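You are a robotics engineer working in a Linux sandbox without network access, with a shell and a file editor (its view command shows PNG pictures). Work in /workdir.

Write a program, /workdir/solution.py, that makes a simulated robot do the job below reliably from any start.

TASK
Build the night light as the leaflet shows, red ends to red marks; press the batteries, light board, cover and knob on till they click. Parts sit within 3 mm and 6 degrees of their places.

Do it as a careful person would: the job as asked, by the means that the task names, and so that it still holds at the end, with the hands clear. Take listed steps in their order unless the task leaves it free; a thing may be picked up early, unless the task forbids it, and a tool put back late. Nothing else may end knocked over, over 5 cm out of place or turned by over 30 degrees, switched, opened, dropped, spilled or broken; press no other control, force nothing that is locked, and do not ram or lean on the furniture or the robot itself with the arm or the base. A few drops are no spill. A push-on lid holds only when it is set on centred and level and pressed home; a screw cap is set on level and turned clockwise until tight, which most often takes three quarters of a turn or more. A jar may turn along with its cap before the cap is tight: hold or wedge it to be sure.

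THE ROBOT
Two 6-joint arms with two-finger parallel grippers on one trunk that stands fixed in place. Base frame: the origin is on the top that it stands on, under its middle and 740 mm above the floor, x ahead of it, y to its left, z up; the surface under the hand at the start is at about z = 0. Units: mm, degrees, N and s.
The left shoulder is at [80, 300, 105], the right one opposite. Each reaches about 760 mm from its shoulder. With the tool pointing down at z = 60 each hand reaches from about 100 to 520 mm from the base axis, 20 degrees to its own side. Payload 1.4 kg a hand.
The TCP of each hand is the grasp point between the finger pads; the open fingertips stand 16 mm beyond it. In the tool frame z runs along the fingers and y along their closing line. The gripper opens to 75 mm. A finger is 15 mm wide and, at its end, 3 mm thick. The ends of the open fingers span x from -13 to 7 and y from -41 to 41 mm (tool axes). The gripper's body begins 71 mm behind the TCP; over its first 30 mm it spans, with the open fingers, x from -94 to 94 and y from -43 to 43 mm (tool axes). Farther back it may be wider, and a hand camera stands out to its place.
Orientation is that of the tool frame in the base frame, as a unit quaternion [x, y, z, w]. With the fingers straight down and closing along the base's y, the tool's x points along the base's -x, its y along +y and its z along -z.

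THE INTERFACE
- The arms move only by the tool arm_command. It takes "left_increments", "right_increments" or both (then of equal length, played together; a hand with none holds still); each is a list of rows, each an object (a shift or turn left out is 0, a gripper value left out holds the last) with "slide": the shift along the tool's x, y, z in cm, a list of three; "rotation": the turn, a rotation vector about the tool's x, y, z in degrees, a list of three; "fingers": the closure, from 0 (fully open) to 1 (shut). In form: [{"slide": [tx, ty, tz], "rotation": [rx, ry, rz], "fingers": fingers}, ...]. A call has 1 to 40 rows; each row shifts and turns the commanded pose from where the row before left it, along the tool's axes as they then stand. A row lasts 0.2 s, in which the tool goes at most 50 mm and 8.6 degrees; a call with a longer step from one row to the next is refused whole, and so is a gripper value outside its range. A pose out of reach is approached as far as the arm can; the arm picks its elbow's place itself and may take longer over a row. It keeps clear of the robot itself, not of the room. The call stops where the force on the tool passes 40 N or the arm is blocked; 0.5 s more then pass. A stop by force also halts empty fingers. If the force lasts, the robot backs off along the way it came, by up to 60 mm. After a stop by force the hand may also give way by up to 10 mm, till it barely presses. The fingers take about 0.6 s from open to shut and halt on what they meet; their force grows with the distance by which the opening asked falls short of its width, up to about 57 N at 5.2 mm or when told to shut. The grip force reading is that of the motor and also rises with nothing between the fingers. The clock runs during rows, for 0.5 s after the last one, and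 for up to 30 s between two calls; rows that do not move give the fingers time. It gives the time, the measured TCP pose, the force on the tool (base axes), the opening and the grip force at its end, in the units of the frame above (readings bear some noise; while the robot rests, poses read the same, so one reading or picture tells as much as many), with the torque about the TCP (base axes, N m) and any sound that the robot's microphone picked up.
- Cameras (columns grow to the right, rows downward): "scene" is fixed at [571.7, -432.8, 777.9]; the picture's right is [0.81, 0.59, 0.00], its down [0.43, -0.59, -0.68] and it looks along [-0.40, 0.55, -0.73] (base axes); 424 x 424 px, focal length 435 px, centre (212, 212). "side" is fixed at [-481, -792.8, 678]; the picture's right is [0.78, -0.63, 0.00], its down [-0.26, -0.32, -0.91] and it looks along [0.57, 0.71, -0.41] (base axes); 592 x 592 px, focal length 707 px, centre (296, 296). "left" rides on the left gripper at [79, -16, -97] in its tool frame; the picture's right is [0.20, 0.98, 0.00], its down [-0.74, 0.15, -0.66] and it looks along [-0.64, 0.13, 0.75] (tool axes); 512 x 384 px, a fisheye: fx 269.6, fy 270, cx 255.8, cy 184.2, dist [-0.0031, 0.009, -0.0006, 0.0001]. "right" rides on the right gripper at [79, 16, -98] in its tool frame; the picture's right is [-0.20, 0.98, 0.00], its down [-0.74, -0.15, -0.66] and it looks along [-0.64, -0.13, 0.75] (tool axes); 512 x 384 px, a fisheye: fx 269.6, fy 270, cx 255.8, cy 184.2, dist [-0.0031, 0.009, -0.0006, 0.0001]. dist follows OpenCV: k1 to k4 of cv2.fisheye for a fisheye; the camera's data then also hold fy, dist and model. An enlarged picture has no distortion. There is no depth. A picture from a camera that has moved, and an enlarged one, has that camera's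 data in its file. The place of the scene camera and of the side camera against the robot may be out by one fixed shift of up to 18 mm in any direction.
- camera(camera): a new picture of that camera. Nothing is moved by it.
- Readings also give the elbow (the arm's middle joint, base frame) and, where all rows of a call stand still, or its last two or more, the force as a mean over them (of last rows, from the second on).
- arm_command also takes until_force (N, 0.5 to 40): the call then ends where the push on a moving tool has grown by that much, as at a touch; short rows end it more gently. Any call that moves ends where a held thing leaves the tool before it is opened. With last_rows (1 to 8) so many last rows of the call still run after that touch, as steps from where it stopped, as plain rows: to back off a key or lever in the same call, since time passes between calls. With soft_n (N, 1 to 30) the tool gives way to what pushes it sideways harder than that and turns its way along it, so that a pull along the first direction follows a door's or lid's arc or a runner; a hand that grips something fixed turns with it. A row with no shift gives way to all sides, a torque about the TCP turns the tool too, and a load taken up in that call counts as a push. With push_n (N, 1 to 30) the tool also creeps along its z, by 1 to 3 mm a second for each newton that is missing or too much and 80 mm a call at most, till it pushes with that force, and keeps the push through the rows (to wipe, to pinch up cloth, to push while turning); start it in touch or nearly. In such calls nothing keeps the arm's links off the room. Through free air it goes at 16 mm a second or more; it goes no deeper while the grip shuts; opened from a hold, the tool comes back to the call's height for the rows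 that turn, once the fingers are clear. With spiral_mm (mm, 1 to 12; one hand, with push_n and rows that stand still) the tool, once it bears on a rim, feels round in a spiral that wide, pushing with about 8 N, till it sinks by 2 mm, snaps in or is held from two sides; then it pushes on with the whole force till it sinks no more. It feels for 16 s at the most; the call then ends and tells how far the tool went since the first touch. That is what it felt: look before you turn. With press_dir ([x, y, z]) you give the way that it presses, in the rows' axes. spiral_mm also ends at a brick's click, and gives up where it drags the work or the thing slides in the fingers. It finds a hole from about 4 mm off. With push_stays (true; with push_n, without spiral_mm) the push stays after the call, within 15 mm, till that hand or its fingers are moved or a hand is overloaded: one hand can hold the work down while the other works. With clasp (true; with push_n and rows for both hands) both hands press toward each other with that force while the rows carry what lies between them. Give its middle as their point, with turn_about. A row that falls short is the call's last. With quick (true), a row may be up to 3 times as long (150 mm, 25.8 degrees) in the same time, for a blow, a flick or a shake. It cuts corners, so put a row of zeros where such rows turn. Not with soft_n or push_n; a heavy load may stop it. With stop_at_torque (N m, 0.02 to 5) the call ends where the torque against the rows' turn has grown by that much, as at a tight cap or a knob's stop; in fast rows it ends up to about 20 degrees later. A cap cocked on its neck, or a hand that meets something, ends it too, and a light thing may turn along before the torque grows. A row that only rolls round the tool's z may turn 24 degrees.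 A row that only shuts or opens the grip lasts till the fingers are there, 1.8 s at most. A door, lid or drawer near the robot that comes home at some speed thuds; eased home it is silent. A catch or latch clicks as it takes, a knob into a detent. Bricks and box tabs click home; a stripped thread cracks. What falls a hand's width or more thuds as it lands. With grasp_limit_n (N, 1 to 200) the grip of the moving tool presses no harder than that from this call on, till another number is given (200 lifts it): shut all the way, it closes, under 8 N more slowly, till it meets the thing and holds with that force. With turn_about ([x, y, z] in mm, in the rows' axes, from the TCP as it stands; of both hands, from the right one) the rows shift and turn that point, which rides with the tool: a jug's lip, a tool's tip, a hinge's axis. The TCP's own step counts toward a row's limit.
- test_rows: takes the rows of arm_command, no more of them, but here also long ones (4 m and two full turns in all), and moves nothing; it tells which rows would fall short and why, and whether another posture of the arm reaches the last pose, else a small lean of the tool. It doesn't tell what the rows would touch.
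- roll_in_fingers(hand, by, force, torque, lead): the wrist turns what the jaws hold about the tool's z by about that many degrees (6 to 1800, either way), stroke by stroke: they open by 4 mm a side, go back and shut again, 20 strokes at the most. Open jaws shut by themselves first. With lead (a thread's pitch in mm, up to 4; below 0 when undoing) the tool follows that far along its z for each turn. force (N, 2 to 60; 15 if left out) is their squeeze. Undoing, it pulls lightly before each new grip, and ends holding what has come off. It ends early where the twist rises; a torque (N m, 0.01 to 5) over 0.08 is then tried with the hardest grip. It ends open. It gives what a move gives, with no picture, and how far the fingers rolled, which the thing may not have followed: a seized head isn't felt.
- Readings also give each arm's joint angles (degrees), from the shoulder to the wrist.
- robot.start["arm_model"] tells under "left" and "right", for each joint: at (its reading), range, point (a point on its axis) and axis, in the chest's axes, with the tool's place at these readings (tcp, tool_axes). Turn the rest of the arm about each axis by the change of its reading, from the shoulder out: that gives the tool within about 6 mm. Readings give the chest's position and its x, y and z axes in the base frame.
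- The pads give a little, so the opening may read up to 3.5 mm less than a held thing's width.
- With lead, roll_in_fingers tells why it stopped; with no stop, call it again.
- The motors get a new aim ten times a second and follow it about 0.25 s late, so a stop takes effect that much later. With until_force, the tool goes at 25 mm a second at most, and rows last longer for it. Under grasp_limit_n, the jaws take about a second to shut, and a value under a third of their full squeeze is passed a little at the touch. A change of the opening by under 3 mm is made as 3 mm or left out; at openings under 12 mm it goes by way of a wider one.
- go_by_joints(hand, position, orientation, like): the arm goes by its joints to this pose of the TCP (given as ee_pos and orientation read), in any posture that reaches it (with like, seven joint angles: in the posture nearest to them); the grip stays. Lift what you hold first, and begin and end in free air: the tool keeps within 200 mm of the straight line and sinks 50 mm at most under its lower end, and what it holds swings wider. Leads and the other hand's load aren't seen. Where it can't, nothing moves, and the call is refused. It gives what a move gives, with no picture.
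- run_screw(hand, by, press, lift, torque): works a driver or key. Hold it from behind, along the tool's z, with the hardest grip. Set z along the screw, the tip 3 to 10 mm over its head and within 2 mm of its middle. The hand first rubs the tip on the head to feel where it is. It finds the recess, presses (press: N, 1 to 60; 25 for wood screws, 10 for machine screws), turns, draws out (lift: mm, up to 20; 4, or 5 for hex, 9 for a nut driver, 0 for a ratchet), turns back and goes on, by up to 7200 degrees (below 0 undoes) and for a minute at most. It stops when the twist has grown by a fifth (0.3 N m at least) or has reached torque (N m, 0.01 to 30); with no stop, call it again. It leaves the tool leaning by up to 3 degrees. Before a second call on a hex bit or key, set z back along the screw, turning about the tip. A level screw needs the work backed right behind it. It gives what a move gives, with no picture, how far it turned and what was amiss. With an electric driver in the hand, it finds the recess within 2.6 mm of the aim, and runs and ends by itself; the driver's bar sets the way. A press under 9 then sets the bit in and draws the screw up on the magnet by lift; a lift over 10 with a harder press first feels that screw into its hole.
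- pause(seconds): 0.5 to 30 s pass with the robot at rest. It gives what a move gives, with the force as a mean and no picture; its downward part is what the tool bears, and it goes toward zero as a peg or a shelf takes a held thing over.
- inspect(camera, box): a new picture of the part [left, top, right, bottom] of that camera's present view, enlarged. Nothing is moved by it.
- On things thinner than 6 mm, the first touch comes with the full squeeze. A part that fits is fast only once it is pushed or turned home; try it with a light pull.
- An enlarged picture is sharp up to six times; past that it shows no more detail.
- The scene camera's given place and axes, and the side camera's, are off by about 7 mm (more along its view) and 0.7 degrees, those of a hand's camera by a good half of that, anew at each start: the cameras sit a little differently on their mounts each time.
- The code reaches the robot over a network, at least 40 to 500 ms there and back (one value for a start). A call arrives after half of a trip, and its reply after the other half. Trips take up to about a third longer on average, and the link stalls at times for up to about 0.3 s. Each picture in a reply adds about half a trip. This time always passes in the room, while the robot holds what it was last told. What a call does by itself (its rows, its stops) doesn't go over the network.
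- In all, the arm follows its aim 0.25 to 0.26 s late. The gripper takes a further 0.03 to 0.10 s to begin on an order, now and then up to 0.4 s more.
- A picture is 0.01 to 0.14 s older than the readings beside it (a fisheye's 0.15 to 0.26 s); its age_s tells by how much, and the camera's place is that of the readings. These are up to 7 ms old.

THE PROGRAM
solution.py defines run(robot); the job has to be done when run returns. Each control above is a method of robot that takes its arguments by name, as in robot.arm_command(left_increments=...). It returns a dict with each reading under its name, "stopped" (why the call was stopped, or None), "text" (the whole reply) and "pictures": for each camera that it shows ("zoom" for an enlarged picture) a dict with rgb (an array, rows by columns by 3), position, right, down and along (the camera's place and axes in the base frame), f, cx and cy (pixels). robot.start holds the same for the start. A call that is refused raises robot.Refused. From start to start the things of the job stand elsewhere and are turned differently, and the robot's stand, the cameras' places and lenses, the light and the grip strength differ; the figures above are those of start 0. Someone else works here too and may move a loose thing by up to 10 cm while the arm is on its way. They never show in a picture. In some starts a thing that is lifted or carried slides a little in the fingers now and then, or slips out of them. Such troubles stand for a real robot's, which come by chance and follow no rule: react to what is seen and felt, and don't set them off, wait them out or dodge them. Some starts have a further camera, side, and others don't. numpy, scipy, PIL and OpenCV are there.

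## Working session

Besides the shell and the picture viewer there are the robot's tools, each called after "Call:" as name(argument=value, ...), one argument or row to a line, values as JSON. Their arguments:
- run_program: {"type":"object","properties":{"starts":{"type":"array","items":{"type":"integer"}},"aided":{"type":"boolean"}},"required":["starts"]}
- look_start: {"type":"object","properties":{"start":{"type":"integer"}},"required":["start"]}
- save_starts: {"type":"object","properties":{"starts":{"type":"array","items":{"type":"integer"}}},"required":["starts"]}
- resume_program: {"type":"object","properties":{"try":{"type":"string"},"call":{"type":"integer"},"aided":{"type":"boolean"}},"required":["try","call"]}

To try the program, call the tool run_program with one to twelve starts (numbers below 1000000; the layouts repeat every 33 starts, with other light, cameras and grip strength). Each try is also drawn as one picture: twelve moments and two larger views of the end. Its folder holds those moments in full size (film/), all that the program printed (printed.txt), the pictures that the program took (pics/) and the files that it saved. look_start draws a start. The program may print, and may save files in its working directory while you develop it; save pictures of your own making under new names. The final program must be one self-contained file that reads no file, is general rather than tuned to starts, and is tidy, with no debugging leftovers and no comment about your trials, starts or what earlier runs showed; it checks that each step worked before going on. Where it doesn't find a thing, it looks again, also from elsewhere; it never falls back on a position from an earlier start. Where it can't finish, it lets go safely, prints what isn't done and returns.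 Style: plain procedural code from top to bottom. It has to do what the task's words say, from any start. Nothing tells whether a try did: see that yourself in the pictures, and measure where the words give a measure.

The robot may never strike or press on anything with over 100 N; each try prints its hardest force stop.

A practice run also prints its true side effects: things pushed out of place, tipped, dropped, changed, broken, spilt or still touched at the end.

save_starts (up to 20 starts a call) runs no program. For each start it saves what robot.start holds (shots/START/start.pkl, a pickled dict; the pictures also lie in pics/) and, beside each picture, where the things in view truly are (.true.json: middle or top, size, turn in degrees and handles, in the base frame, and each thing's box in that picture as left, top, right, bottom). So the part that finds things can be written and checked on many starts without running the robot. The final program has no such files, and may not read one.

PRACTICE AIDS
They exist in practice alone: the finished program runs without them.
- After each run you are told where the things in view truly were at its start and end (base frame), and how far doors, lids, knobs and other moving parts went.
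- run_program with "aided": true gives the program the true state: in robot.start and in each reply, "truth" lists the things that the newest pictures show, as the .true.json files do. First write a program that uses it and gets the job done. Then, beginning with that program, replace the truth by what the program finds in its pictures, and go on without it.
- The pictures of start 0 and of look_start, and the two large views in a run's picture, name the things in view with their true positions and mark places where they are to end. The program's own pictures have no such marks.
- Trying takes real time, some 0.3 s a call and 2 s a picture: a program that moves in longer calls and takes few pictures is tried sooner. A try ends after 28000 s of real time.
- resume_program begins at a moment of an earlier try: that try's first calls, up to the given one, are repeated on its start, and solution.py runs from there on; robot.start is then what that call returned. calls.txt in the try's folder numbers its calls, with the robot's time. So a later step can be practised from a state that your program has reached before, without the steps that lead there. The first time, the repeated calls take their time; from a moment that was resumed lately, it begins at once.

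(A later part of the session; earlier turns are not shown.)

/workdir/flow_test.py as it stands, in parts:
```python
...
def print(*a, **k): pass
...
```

Call:
run_program(
  starts=[156,157,158,159,160,161,162,163,164,165,166,167],
)

```text
start 156: the program ran to its end; ended at 571 s after 328 calls; force stops 0; side effects: none; picture: runs/054_start156/film.png
truly, at the start (base frame, mm): lamp base middle [391.0, 204.0, 27.0], turned 68.0 degrees; wave panel middle [211.0, 32.0, 31.0], turned -96.0 degrees; hill panel middle [257.0, 27.0, 43.0], turned -96.0 degrees; mountain panel middle [302.0, 22.0, 56.0], turned -96.0 degrees; sun panel middle [347.0, 17.0, 70.0], turned -96.0 degrees; battery middle [368.0, 613.0, 7.0], turned 27.0 degrees; battery middle [391.0, 554.0, 7.0], turned 7.0 degrees; light board middle [505.0, 597.0, 8.0], turned -4.0 degrees; slotted cover middle [272.0, 441.0, 22.0], turned 87.0 degrees; dimmer knob middle [184.0, 504.0, 9.0], turned 130.0 degrees; battery rest middle [260.0, 630.0, 7.0], turned 0.0 degrees; panel rack middle [279.0, 25.0, 10.0], turned -96.0 degrees
truly, at the end (base frame, mm): lamp base middle [391.0, 204.0, 27.0], turned 68.0 degrees; wave panel middle [389.0, 205.0, 65.0], turned 68.0 degrees; hill panel middle [379.0, 209.0, 77.0], turned -112.0 degrees; mountain panel middle [369.0, 213.0, 90.0], turned -112.0 degrees; sun panel middle [359.0, 217.0, 104.0], turned -112.0 degrees; battery middle [432.0, 231.0, 28.0], turned 68.0 degrees; battery middle [403.0, 156.0, 28.0], turned 68.0 degrees; light board middle [374.0, 211.0, 24.0], turned 69.0 degrees; slotted cover middle [391.0, 204.0, 32.0], turned 68.0 degrees; dimmer knob middle [417.0, 194.0, 51.0], turned -162.0 degrees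; panel rack middle [279.0, 25.0, 10.0], turned -97.0 degrees; battery rest middle [260.0, 630.0, 7.0], turned 0.0 degrees
The night light is built.

start 157: the program ran to its end; ended at 613 s after 337 calls; force stops 0; side effects: none; picture: runs/054_start157/film.png
truly, at the start (base frame, mm): lamp base middle [301.0, -4.0, 27.0], turned -151.0 degrees; wave panel middle [255.0, -220.0, 31.0], turned -120.0 degrees; hill panel middle [295.0, -243.0, 43.0], turned -120.0 degrees; mountain panel middle [334.0, -267.0, 56.0], turned -120.0 degrees; sun panel middle [373.0, -289.0, 70.0], turned -120.0 degrees; battery middle [-39.0, 226.0, 7.0], turned 19.0 degrees; battery middle [384.0, 227.0, 7.0], turned 42.0 degrees; light board middle [381.0, 417.0, 8.0], turned 124.0 degrees; slotted cover middle [258.0, 218.0, 22.0], turned -93.0 degrees; dimmer knob middle [148.0, 37.0, 9.0], turned -164.0 degrees; panel rack middle [314.0, -255.0, 10.0], turned -120.0 degrees; battery rest middle [210.0, 380.0, 7.0], turned 0.0 degrees; leaflet middle [573.0, 36.0, 133.0], turned -92.0 degrees
truly, at the end (base frame, mm): lamp base middle [302.0, -3.0, 27.0], turned -151.0 degrees; wave panel middle [303.0, -6.0, 65.0], turned -151.0 degrees; hill panel middle [308.0, -15.0, 77.0], turned -151.0 degrees; mountain panel middle [313.0, -25.0, 90.0], turned -151.0 degrees; sun panel middle [319.0, -35.0, 104.0], turned -151.0 degrees; battery middle [253.0, 1.0, 28.0], turned -151.0 degrees; battery middle [323.0, 41.0, 27.0], turned -151.0 degrees; light board middle [311.0, -20.0, 24.0], turned -150.0 degrees; slotted cover middle [302.0, -3.0, 32.0], turned -151.0 degrees; dimmer knob middle [288.0, 21.0, 51.0], turned -1.0 degrees; battery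 rest middle [210.0, 380.0, 7.0], turned 0.0 degrees; panel rack middle [314.0, -255.0, 10.0], turned -120.0 degrees
Trying again: the second battery is not where it was
The night light is built.

start 158: the program ran to its end; ended at 690 s after 345 calls; force stops 0; side effects: none; picture: runs/054_start158/film.png
truly, at the start (base frame, mm): lamp base middle [301.0, -47.0, 27.0], turned 15.0 degrees; wave panel middle [224.0, -288.0, 31.0], turned -106.0 degrees; hill panel middle [268.0, -301.0, 43.0], turned -106.0 degrees; mountain panel middle [312.0, -314.0, 56.0], turned -106.0 degrees; sun panel middle [355.0, -326.0, 70.0], turned -106.0 degrees; battery middle [180.0, 371.0, 7.0], turned -92.0 degrees; battery middle [379.0, 371.0, 7.0], turned -24.0 degrees; light board middle [322.0, 233.0, 8.0], turned 18.0 degrees; slotted cover middle [127.0, 116.0, 22.0], turned -163.0 degrees; dimmer knob middle [385.0, 322.0, 9.0], turned -11.0 degrees; panel rack middle [290.0, -307.0, 10.0], turned -106.0 degrees; battery rest middle [260.0, 330.0, 7.0], turned 0.0 degrees; leaflet middle [548.0, 54.0, 133.0], turned -84.0 degrees
truly, at the end (base frame, mm): lamp base middle [302.0, -48.0, 27.0], turned 15.0 degrees; wave panel middle [301.0, -45.0, 65.0], turned -165.0 degrees; hill panel middle [299.0, -34.0, 77.0], turned 15.0 degrees; mountain panel middle [296.0, -24.0, 90.0], turned -165.0 degrees; sun panel middle [293.0, -13.0, 104.0], turned -166.0 degrees; battery middle [348.0, -65.0, 27.0], turned 14.0 degrees; battery middle [271.0, -85.0, 27.0], turned 14.0 degrees; light board middle [298.0, -29.0, 24.0], turned 15.0 degrees; slotted cover middle [302.0, -48.0, 32.0], turned 15.0 degrees; dimmer knob middle [309.0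, -75.0, 51.0], turned 170.0 degrees; panel rack middle [290.0, -307.0, 10.0], turned -106.0 degrees; battery rest middle [260.0, 330.0, 7.0], turned 0.0 degrees
Trying again: the second battery is not where it was
The night light is built.

start 159: the program ran to its end; ended at 684 s after 353 calls; force stops 0; side effects: none; picture: runs/054_start159/film.png
truly, at the start (base frame, mm): lamp base middle [275.0, -106.0, 27.0], turned 168.0 degrees; wave panel middle [289.0, -302.0, 31.0], turned -98.0 degrees; hill panel middle [334.0, -309.0, 43.0], turned -98.0 degrees; mountain panel middle [380.0, -315.0, 56.0], turned -98.0 degrees; sun panel middle [424.0, -322.0, 70.0], turned -98.0 degrees; battery middle [137.0, 181.0, 7.0], turned -89.0 degrees; battery middle [394.0, 326.0, 7.0], turned 179.0 degrees; light board middle [427.0, -133.0, 8.0], turned -7.0 degrees; slotted cover middle [326.0, 130.0, 22.0], turned 23.0 degrees; dimmer knob middle [79.0, 44.0, 9.0], turned 79.0 degrees; panel rack middle [357.0, -312.0, 10.0], turned -98.0 degrees; battery rest middle [260.0, 330.0, 7.0], turned 0.0 degrees; leaflet middle [609.0, -14.0, 133.0], turned -96.0 degrees
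truly, at the end (base frame, mm): lamp base middle [273.0, -106.0, 27.0], turned 168.0 degrees; wave panel middle [272.0, -108.0, 65.0], turned -12.0 degrees; hill panel middle [270.0, -119.0, 77.0], turned -12.0 degrees; mountain panel middle [268.0, -130.0, 90.0], turned -12.0 degrees; sun panel middle [266.0, -141.0, 104.0], turned 168.0 degrees; battery middle [240.0, -70.0, 27.0], turned 167.0 degrees; battery middle [318.0, -87.0, 27.0], turned 168.0 degrees; light board middle [269.0, -124.0, 24.0], turned 168.0 degrees; slotted cover middle [273.0, -106.0, 32.0], turned 168.0 degrees; dimmer knob middle [279.0, -78.0, 51.0], turned 112.0 degrees; battery rest middle [260.0, 330.0, 7.0], turned 0.0 degrees; panel rack middle [357.0, -312.0, 10.0], turned -98.0 degrees
Trying again: the second battery is not where it was
Trying again: the base has moved
The night light is built.

start 160: the program ran to its end; ended at 627 s after 352 calls; force stops 0; side effects: none; picture: runs/054_start160/film.png
truly, at the start (base frame, mm): lamp base middle [270.0, 192.0, 27.0], turned -168.0 degrees; wave panel middle [160.0, -102.0, 31.0], turned -65.0 degrees; hill panel middle [201.0, -82.0, 43.0], turned -65.0 degrees; mountain panel middle [243.0, -63.0, 56.0], turned -65.0 degrees; sun panel middle [283.0, -44.0, 70.0], turned -65.0 degrees; battery middle [308.0, 588.0, 7.0], turned 55.0 degrees; battery middle [131.0, 175.0, 7.0], turned 87.0 degrees; light board middle [425.0, 521.0, 8.0], turned -54.0 degrees; slotted cover middle [239.0, 400.0, 22.0], turned -49.0 degrees; dimmer knob middle [18.0, 438.0, 9.0], turned 100.0 degrees; leaflet middle [498.0, 199.0, 133.0], turned -81.0 degrees; panel rack middle [222.0, -72.0, 10.0], turned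 -65.0 degrees; battery rest middle [210.0, 580.0, 7.0], turned 0.0 degrees
truly, at the end (base frame, mm): lamp base middle [270.0, 193.0, 27.0], turned -167.0 degrees; wave panel middle [270.0, 191.0, 65.0], turned 13.0 degrees; hill panel middle [272.0, 180.0, 77.0], turned 12.0 degrees; mountain panel middle [274.0, 169.0, 90.0], turned 12.0 degrees; sun panel middle [277.0, 159.0, 104.0], turned 12.0 degrees; battery middle [224.0, 212.0, 27.0], turned -167.0 degrees; battery middle [302.0, 229.0, 28.0], turned -168.0 degrees; light board middle [274.0, 175.0, 24.0], turned -168.0 degrees; slotted cover middle [270.0, 193.0, 32.0], turned -168.0 degrees; dimmer knob middle [263.0, 221.0, 51.0], turned 50.0 degrees; leaflet middle [498.0, 199.0, 133.0], turned -81.0 degrees; panel rack middle [222.0, -72.0, 10.0], turned -65.0 degrees; battery rest middle [210.0, 580.0, 7.0], turned 0.0 degrees
Trying again: the cover slipped out of the fingers
Trying again: the knob is not where it was
The night light is built.

start 161: the program ran to its end; ended at 563 s after 318 calls; force stops 0; side effects: none; picture: runs/054_start161/film.png
truly, at the start (base frame, mm): lamp base middle [315.0, -88.0, 27.0], turned -54.0 degrees; wave panel middle [425.0, -327.0, 31.0], turned -47.0 degrees; hill panel middle [458.0, -295.0, 43.0], turned -47.0 degrees; mountain panel middle [492.0, -264.0, 56.0], turned -47.0 degrees; sun panel middle [524.0, -233.0, 70.0], turned -47.0 degrees; battery middle [-94.0, 119.0, 7.0], turned -177.0 degrees; battery middle [60.0, -131.0, 7.0], turned 48.0 degrees; light board middle [102.0, -73.0, 8.0], turned 134.0 degrees; slotted cover middle [217.0, -225.0, 22.0], turned 150.0 degrees; dimmer knob middle [215.0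, -1.0, 9.0], turned -54.0 degrees; panel rack middle [475.0, -279.0, 10.0], turned -47.0 degrees; leaflet middle [548.0, 123.0, 133.0], turned -51.0 degrees; battery rest middle [21.0, 134.0, 7.0], turned 45.0 degrees
truly, at the end (base frame, mm): lamp base middle [316.0, -88.0, 27.0], turned -54.0 degrees; wave panel middle [318.0, -87.0, 65.0], turned -53.0 degrees; hill panel middle [326.0, -81.0, 77.0], turned -54.0 degrees; mountain panel middle [335.0, -74.0, 90.0], turned 126.0 degrees; sun panel middle [344.0, -67.0, 104.0], turned 126.0 degrees; battery middle [317.0, -137.0, 27.0], turned -54.0 degrees; battery middle [269.0, -73.0, 28.0], turned -53.0 degrees; light board middle [331.0, -77.0, 24.0], turned -53.0 degrees; slotted cover middle [316.0, -88.0, 32.0], turned -54.0 degrees; dimmer knob middle [293.0, -105.0, 51.0], turned -169.0 degrees; panel rack middle [475.0, -279.0, 10.0], turned -47.0 degrees; battery rest middle [21.0, 134.0, 7.0], turned 45.0 degrees; leaflet middle [548.0, 123.0, 133.0], turned -51.0 degrees
Trying again: the second battery is not where it was
The night light is built.

start 162: the program ran to its end; ended at 593 s after 324 calls; force stops 0; side effects: none; picture: runs/054_start162/film.png
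truly, at the start (base frame, mm): lamp base middle [167.0, 33.0, 27.0], turned -33.0 degrees; wave panel middle [267.0, -124.0, 31.0], turned -109.0 degrees; hill panel middle [310.0, -140.0, 43.0], turned -109.0 degrees; mountain panel middle [354.0, -155.0, 56.0], turned -109.0 degrees; sun panel middle [396.0, -169.0, 70.0], turned -109.0 degrees; battery middle [163.0, 242.0, 7.0], turned 28.0 degrees; battery middle [258.0, 292.0, 7.0], turned -176.0 degrees; light board middle [445.0, 190.0, 8.0], turned 73.0 degrees; slotted cover middle [405.0, 19.0, 22.0], turned 102.0 degrees; dimmer knob middle [357.0, 347.0, 9.0], turned -6.0 degrees; panel rack middle [332.0, -147.0, 10.0], turned -109.0 degrees; battery rest middle [260.0, 430.0, 7.0], turned 0.0 degrees; leaflet middle [590.0, 65.0, 133.0], turned -91.0 degrees
truly, at the end (base frame, mm): lamp base middle [166.0, 32.0, 27.0], turned -33.0 degrees; wave panel middle [167.0, 34.0, 65.0], turned 147.0 degrees; hill panel middle [173.0, 43.0, 77.0], turned 147.0 degrees; mountain panel middle [179.0, 52.0, 90.0], turned 147.0 degrees; sun panel middle [185.0, 62.0, 104.0], turned -32.0 degrees; battery middle [117.0, 30.0, 27.0], turned -33.0 degrees; battery middle [184.0, -13.0, 27.0], turned -33.0 degrees; light board middle [176.0, 48.0, 24.0], turned -33.0 degrees; slotted cover middle [166.0, 32.0, 32.0], turned -33.0 degrees; dimmer knob middle [150.0, 9.0, 51.0], turned -41.0 degrees; battery rest middle [260.0, 430.0, 7.0], turned 0.0 degrees; panel rack middle [331.0, -147.0, 10.0], turned -110.0 degrees
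Trying again: the right hand found no way
The night light is built.

start 163: the program ran to its end; ended at 536 s after 315 calls; force stops 0; side effects: none; picture: runs/054_start163/film.png
truly, at the start (base frame, mm): lamp base middle [267.0, 128.0, 27.0], turned 173.0 degrees; wave panel middle [170.0, -5.0, 31.0], turned -106.0 degrees; hill panel middle [214.0, -18.0, 43.0], turned -106.0 degrees; mountain panel middle [258.0, -31.0, 56.0], turned -106.0 degrees; sun panel middle [301.0, -44.0, 70.0], turned -106.0 degrees; battery middle [544.0, 563.0, 7.0], turned -45.0 degrees; battery middle [295.0, 583.0, 10.0], turned 58.0 degrees; light board middle [245.0, 646.0, 8.0], turned -1.0 degrees; slotted cover middle [201.0, 447.0, 22.0], turned -145.0 degrees; dimmer knob middle [229.0, 268.0, 9.0], turned 92.0 degrees; leaflet middle [619.0, 264.0, 133.0], turned -97.0 degrees; panel rack middle [236.0, -25.0, 10.0], turned -106.0 degrees; battery rest middle [339.0, 619.0, 7.0], turned 1.0 degrees
truly, at the end (base frame, mm): lamp base middle [267.0, 129.0, 27.0], turned 173.0 degrees; wave panel middle [267.0, 126.0, 65.0], turned -7.0 degrees; hill panel middle [266.0, 115.0, 77.0], turned -7.0 degrees; mountain panel middle [264.0, 104.0, 90.0], turned -8.0 degrees; sun panel middle [262.0, 93.0, 104.0], turned -7.0 degrees; battery middle [310.0, 151.0, 28.0], turned 172.0 degrees; battery middle [231.0, 162.0, 28.0], turned 173.0 degrees; light board middle [265.0, 110.0, 24.0], turned 173.0 degrees; slotted cover middle [267.0, 129.0, 32.0], turned 173.0 degrees; dimmer knob middle [271.0, 156.0, 51.0], turned -63.0 degrees; panel rack middle [236.0, -25.0, 10.0], turned -106.0 degrees; battery rest middle [337.0, 621.0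, 7.0], turned -3.0 degrees
The night light is built.

start 164: the program ran to its end; ended at 764 s after 355 calls; force stops 0; side effects: none; picture: runs/054_start164/film.png
truly, at the start (base frame, mm): lamp base middle [267.0, -30.0, 27.0], turned -81.0 degrees; wave panel middle [156.0, -221.0, 31.0], turned -76.0 degrees; hill panel middle [201.0, -210.0, 43.0], turned -76.0 degrees; mountain panel middle [246.0, -199.0, 56.0], turned -76.0 degrees; sun panel middle [289.0, -188.0, 70.0], turned -76.0 degrees; battery middle [185.0, 454.0, 7.0], turned -86.0 degrees; battery middle [370.0, 276.0, 7.0], turned 27.0 degrees; light board middle [353.0, 124.0, 8.0], turned -77.0 degrees; slotted cover middle [224.0, 250.0, 22.0], turned -94.0 degrees; dimmer knob middle [394.0, 502.0, 9.0], turned -78.0 degrees; battery rest middle [260.0, 430.0, 7.0], turned 0.0 degrees; panel rack middle [223.0, -205.0, 10.0], turned -76.0 degrees; leaflet middle [582.0, -69.0, 133.0], turned -107.0 degrees
truly, at the end (base frame, mm): lamp base middle [267.0, -31.0, 27.0], turned -81.0 degrees; wave panel middle [269.0, -30.0, 65.0], turned -81.0 degrees; hill panel middle [280.0, -28.0, 77.0], turned -81.0 degrees; mountain panel middle [291.0, -27.0, 90.0], turned -81.0 degrees; sun panel middle [302.0, -25.0, 104.0], turned -81.0 degrees; battery middle [233.0, 4.0, 27.0], turned -81.0 degrees; battery middle [246.0, -75.0, 27.0], turned -82.0 degrees; light board middle [285.0, -28.0, 24.0], turned -81.0 degrees; slotted cover middle [267.0, -31.0, 32.0], turned -81.0 degrees; dimmer knob middle [239.0, -35.0, 51.0], turned -100.0 degrees; battery rest middle [260.0, 430.0, 7.0], turned 0.0 degrees; panel rack middle [223.0, -205.0, 10.0], turned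 -76.0 degrees
Trying again: the first battery is not where it was
The night light is built.

start 165: the program ran to its end; ended at 672 s after 335 calls; force stops 0; side effects: none; picture: runs/054_start165/film.png
truly, at the start (base frame, mm): lamp base middle [151.0, 56.0, 27.0], turned -4.0 degrees; wave panel middle [187.0, -81.0, 31.0], turned -106.0 degrees; hill panel middle [231.0, -93.0, 43.0], turned -106.0 degrees; mountain panel middle [275.0, -106.0, 56.0], turned -106.0 degrees; sun panel middle [318.0, -118.0, 70.0], turned -106.0 degrees; battery middle [368.0, 323.0, 7.0], turned -68.0 degrees; battery middle [228.0, 531.0, 7.0], turned -123.0 degrees; light board middle [171.0, 288.0, 8.0], turned 144.0 degrees; slotted cover middle [390.0, 78.0, 22.0], turned -78.0 degrees; dimmer knob middle [297.0, 187.0, 9.0], turned -89.0 degrees; battery rest middle [260.0, 430.0, 7.0], turned 0.0 degrees; panel rack middle [253.0, -99.0, 10.0], turned -106.0 degrees; leaflet middle [591.0, 16.0, 133.0], turned -87.0 degrees
truly, at the end (base frame, mm): lamp base middle [151.0, 56.0, 27.0], turned -3.0 degrees; wave panel middle [151.0, 58.0, 65.0], turned -3.0 degrees; hill panel middle [152.0, 69.0, 77.0], turned -3.0 degrees; mountain panel middle [152.0, 80.0, 90.0], turned -3.0 degrees; sun panel middle [152.0, 91.0, 104.0], turned -3.0 degrees; battery middle [189.0, 25.0, 27.0], turned -4.0 degrees; battery middle [109.0, 30.0, 27.0], turned -4.0 degrees; light board middle [152.0, 74.0, 24.0], turned -4.0 degrees; slotted cover middle [151.0, 56.0, 32.0], turned -3.0 degrees; dimmer knob middle [149.0, 28.0, 51.0], turned 106.0 degrees; battery rest middle [260.0, 430.0, 7.0], turned 0.0 degrees; panel rack middle [253.0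, -99.0, 10.0], turned -106.0 degrees
Trying again: the first battery is not where it was
The night light is built.

start 166: the program ran to its end; ended at 581 s after 310 calls; force stops 0; side effects: none; picture: runs/054_start166/film.png
truly, at the start (base frame, mm): lamp base middle [245.0, 211.0, 27.0], turned -122.0 degrees; wave panel middle [112.0, 23.0, 31.0], turned -110.0 degrees; hill panel middle [156.0, 7.0, 43.0], turned -110.0 degrees; mountain panel middle [199.0, -9.0, 56.0], turned -110.0 degrees; sun panel middle [241.0, -24.0, 70.0], turned -110.0 degrees; battery middle [53.0, 536.0, 7.0], turned 50.0 degrees; battery middle [380.0, 751.0, 7.0], turned 101.0 degrees; light board middle [222.0, 375.0, 8.0], turned 76.0 degrees; slotted cover middle [439.0, 253.0, 22.0], turned 89.0 degrees; dimmer knob middle [306.0, 489.0, 9.0], turned 115.0 degrees; leaflet middle [613.0, 278.0, 133.0], turned -92.0 degrees; battery rest middle [260.0, 630.0, 7.0], turned 0.0 degrees; panel rack middle [177.0, -1.0, 10.0], turned -110.0 degrees
truly, at the end (base frame, mm): lamp base middle [246.0, 210.0, 27.0], turned -122.0 degrees; wave panel middle [248.0, 209.0, 65.0], turned 58.0 degrees; hill panel middle [257.0, 203.0, 77.0], turned 58.0 degrees; mountain panel middle [267.0, 197.0, 90.0], turned -122.0 degrees; sun panel middle [276.0, 191.0, 104.0], turned -122.0 degrees; battery middle [244.0, 259.0, 28.0], turned -123.0 degrees; battery middle [201.0, 192.0, 27.0], turned -123.0 degrees; light board middle [262.0, 200.0, 24.0], turned -123.0 degrees; slotted cover middle [246.0, 210.0, 32.0], turned -122.0 degrees; dimmer knob middle [222.0, 225.0, 51.0], turned -6.0 degrees; battery rest middle [260.0, 630.0, 7.0], turned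 0.0 degrees; panel rack middle [177.0, -1.0, 10.0], turned -110.0 degrees; leaflet middle [613.0, 278.0, 133.0], turned -92.0 degrees
The night light is built.

start 167: the program ran to its end; ended at 550 s after 322 calls; force stops 0; side effects: none; picture: runs/054_start167/film.png
truly, at the start (base frame, mm): lamp base middle [181.0, 212.0, 27.0], turned -97.0 degrees; wave panel middle [119.0, 11.0, 31.0], turned -81.0 degrees; hill panel middle [164.0, 18.0, 43.0], turned -81.0 degrees; mountain panel middle [210.0, 25.0, 56.0], turned -81.0 degrees; sun panel middle [254.0, 31.0, 70.0], turned -81.0 degrees; battery middle [113.0, 442.0, 7.0], turned 166.0 degrees; battery middle [95.0, 543.0, 7.0], turned -24.0 degrees; light board middle [480.0, 538.0, 8.0], turned -28.0 degrees; slotted cover middle [351.0, 318.0, 22.0], turned -83.0 degrees; dimmer knob middle [270.0, 755.0, 9.0], turned 109.0 degrees; leaflet middle [585.0, 206.0, 133.0], turned -91.0 degrees; panel rack middle [187.0, 21.0, 10.0], turned -81.0 degrees; battery rest middle [260.0, 630.0, 7.0], turned 0.0 degrees
truly, at the end (base frame, mm): lamp base middle [181.0, 212.0, 27.0], turned -97.0 degrees; wave panel middle [183.0, 211.0, 65.0], turned -96.0 degrees; hill panel middle [194.0, 210.0, 77.0], turned -97.0 degrees; mountain panel middle [205.0, 209.0, 90.0], turned -97.0 degrees; sun panel middle [216.0, 208.0, 104.0], turned -97.0 degrees; battery middle [158.0, 254.0, 28.0], turned -97.0 degrees; battery middle [148.0, 175.0, 27.0], turned -97.0 degrees; light board middle [200.0, 209.0, 24.0], turned -97.0 degrees; slotted cover middle [181.0, 212.0, 32.0], turned -97.0 degrees; dimmer knob middle [153.0, 215.0, 51.0], turned -172.0 degrees; panel rack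 middle [187.0, 21.0, 10.0], turned -81.0 degrees; leaflet middle [585.0, 206.0, 133.0], turned -91.0 degrees; battery rest middle [260.0, 630.0, 7.0], turned 0.0 degrees
The night light is built.
```

```bash
cd /workdir; cat > measure.py <<'EOF'
import numpy as np
# base, wave, hill, mountain, sun, battery, battery, board, cover, knob: x y z yaw (true end poses of run 054)
D={156:"391 204 27 68;389 205 65 68;379 209 77 -112;369 213 90 -112;359 217 104 -112;432 231 28 68;403 156 28 68;374 211 24 69;391 204 32 68;417 194 51 0",
157:"302 -3 27 -151;303 -6 65 -151;308 -15 77 -151;313 -25 90 -151;319 -35 104 -151;253 1 28 -151;323 41 27 -151;311 -20 24 -150;302 -3 32 -151;288 21 51 0",
158:"302 -48 27 15;301 -45 65 -165;299 -34 77 15;296 -24 90 -165;293 -13 104 -166;348 -65 27 14;271 -85 27 14;298 -29 24 15;302 -48 32 15;309 -75 51 0",
159:"273 -106 27 168;272 -108 65 -12;270 -119 77 -12;268 -130 90 -12;266 -141 104 168;240 -70 27 167;318 -87 27 168;269 -124 24 168;273 -106 32 168;279 -78 51 0",
160:"270 193 27 -167;270 191 65 13;272 180 77 12;274 169 90 12;277 159 104 12;224 212 27 -167;302 229 28 -168;274 175 24 -168;270 193 32 -168;263 221 51 0",
161:"316 -88 27 -54;318 -87 65 -53;326 -81 77 -54;335 -74 90 126;344 -67 104 126;317 -137 27 -54;269 -73 28 -53;331 -77 24 -53;316 -88 32 -54;293 -105 51 0",
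162:"166 32 27 -33;167 34 65 147;173 43 77 147;179 52 90 147;185 62 104 -32;117 30 27 -33;184 -13 27 -33;176 48 24 -33;166 32 32 -33;150 9 51 0",
163:"267 129 27 173;267 126 65 -7;266 115 77 -7;264 104 90 -8;262 93 104 -7;310 151 28 172;231 162 28 173;265 110 24 173;267 129 32 173;271 156 51 0",
164:"267 -31 27 -81;269 -30 65 -81;280 -28 77 -81;291 -27 90 -81;302 -25 104 -81;233 4 27 -81;246 -75 27 -82;285 -28 24 -81;267 -31 32 -81;239 -35 51 0",
165:"151 56 27 -3;151 58 65 -3;152 69 77 -3;152 80 90 -3;152 91 104 -3;189 25 27 -4;109 30 27 -4;152 74 24 -4;151 56 32 -3;149 28 51 0",
166:"246 210 27 -122;248 209 65 58;257 203 77 58;267 197 90 -122;276 191 104 -122;244 259 28 -123;201 192 27 -123;262 200 24 -123;246 210 32 -122;222 225 51 0",
167:"181 212 27 -97;183 211 65 -96;194 210 77 -97;205 209 90 -97;216 208 104 -97;158 254 28 -97;148 175 27 -97;200 209 24 -97;181 212 32 -97;153 215 51 0"}
want=np.array([(0,2.5,65),(0,13.5,77),(0,24.5,90),(0,35.5,104),(40,-28,27.5),(40,-28,27.5),(0,19,24),(0,0,32),(0,-28,51)])
for s,t in D.items():
    a=np.array([r.split() for r in t.split(';')],float); b,p=a[0],a[1:]
    c,n=np.cos(np.radians(b[3])),np.sin(np.radians(b[3])); d=p[:,:2]-b[:2]
    loc=np.c_[d@(c,n),d@(-n,c),p[:,2]]; sides=np.sign(loc[4:6,0]).sum(); loc[:,0]=abs(loc[:,0])
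    per=np.array([180]*4+[360]*4); yaw=(p[:8,3]-b[3]+per/2)%per-per/2
    print(s,'worst mm %.1f'%np.linalg.norm(loc-want,axis=1).max(),'worst deg',abs(yaw).max(),'both bays',sides==0)
EOF
python3 measure.py; md5sum solution.py
```

```text
156 worst mm 1.2 worst deg 1.0 both bays True
157 worst mm 1.3 worst deg 1.0 both bays True
158 worst mm 1.1 worst deg 1.0 both bays True
159 worst mm 0.7 worst deg 1.0 both bays True
160 worst mm 1.5 worst deg 1.0 both bays True
161 worst mm 1.3 worst deg 1.0 both bays True
162 worst mm 0.9 worst deg 1.0 both bays True
163 worst mm 1.1 worst deg 1.0 both bays True
164 worst mm 0.9 worst deg 1.0 both bays True
165 worst mm 1.2 worst deg 1.0 both bays True
166 worst mm 1.2 worst deg 1.0 both bays True
167 worst mm 1.2 worst deg 1.0 both bays True
dbd5caa1dff263d97da8ca1d7b3f560f  solution.py
```

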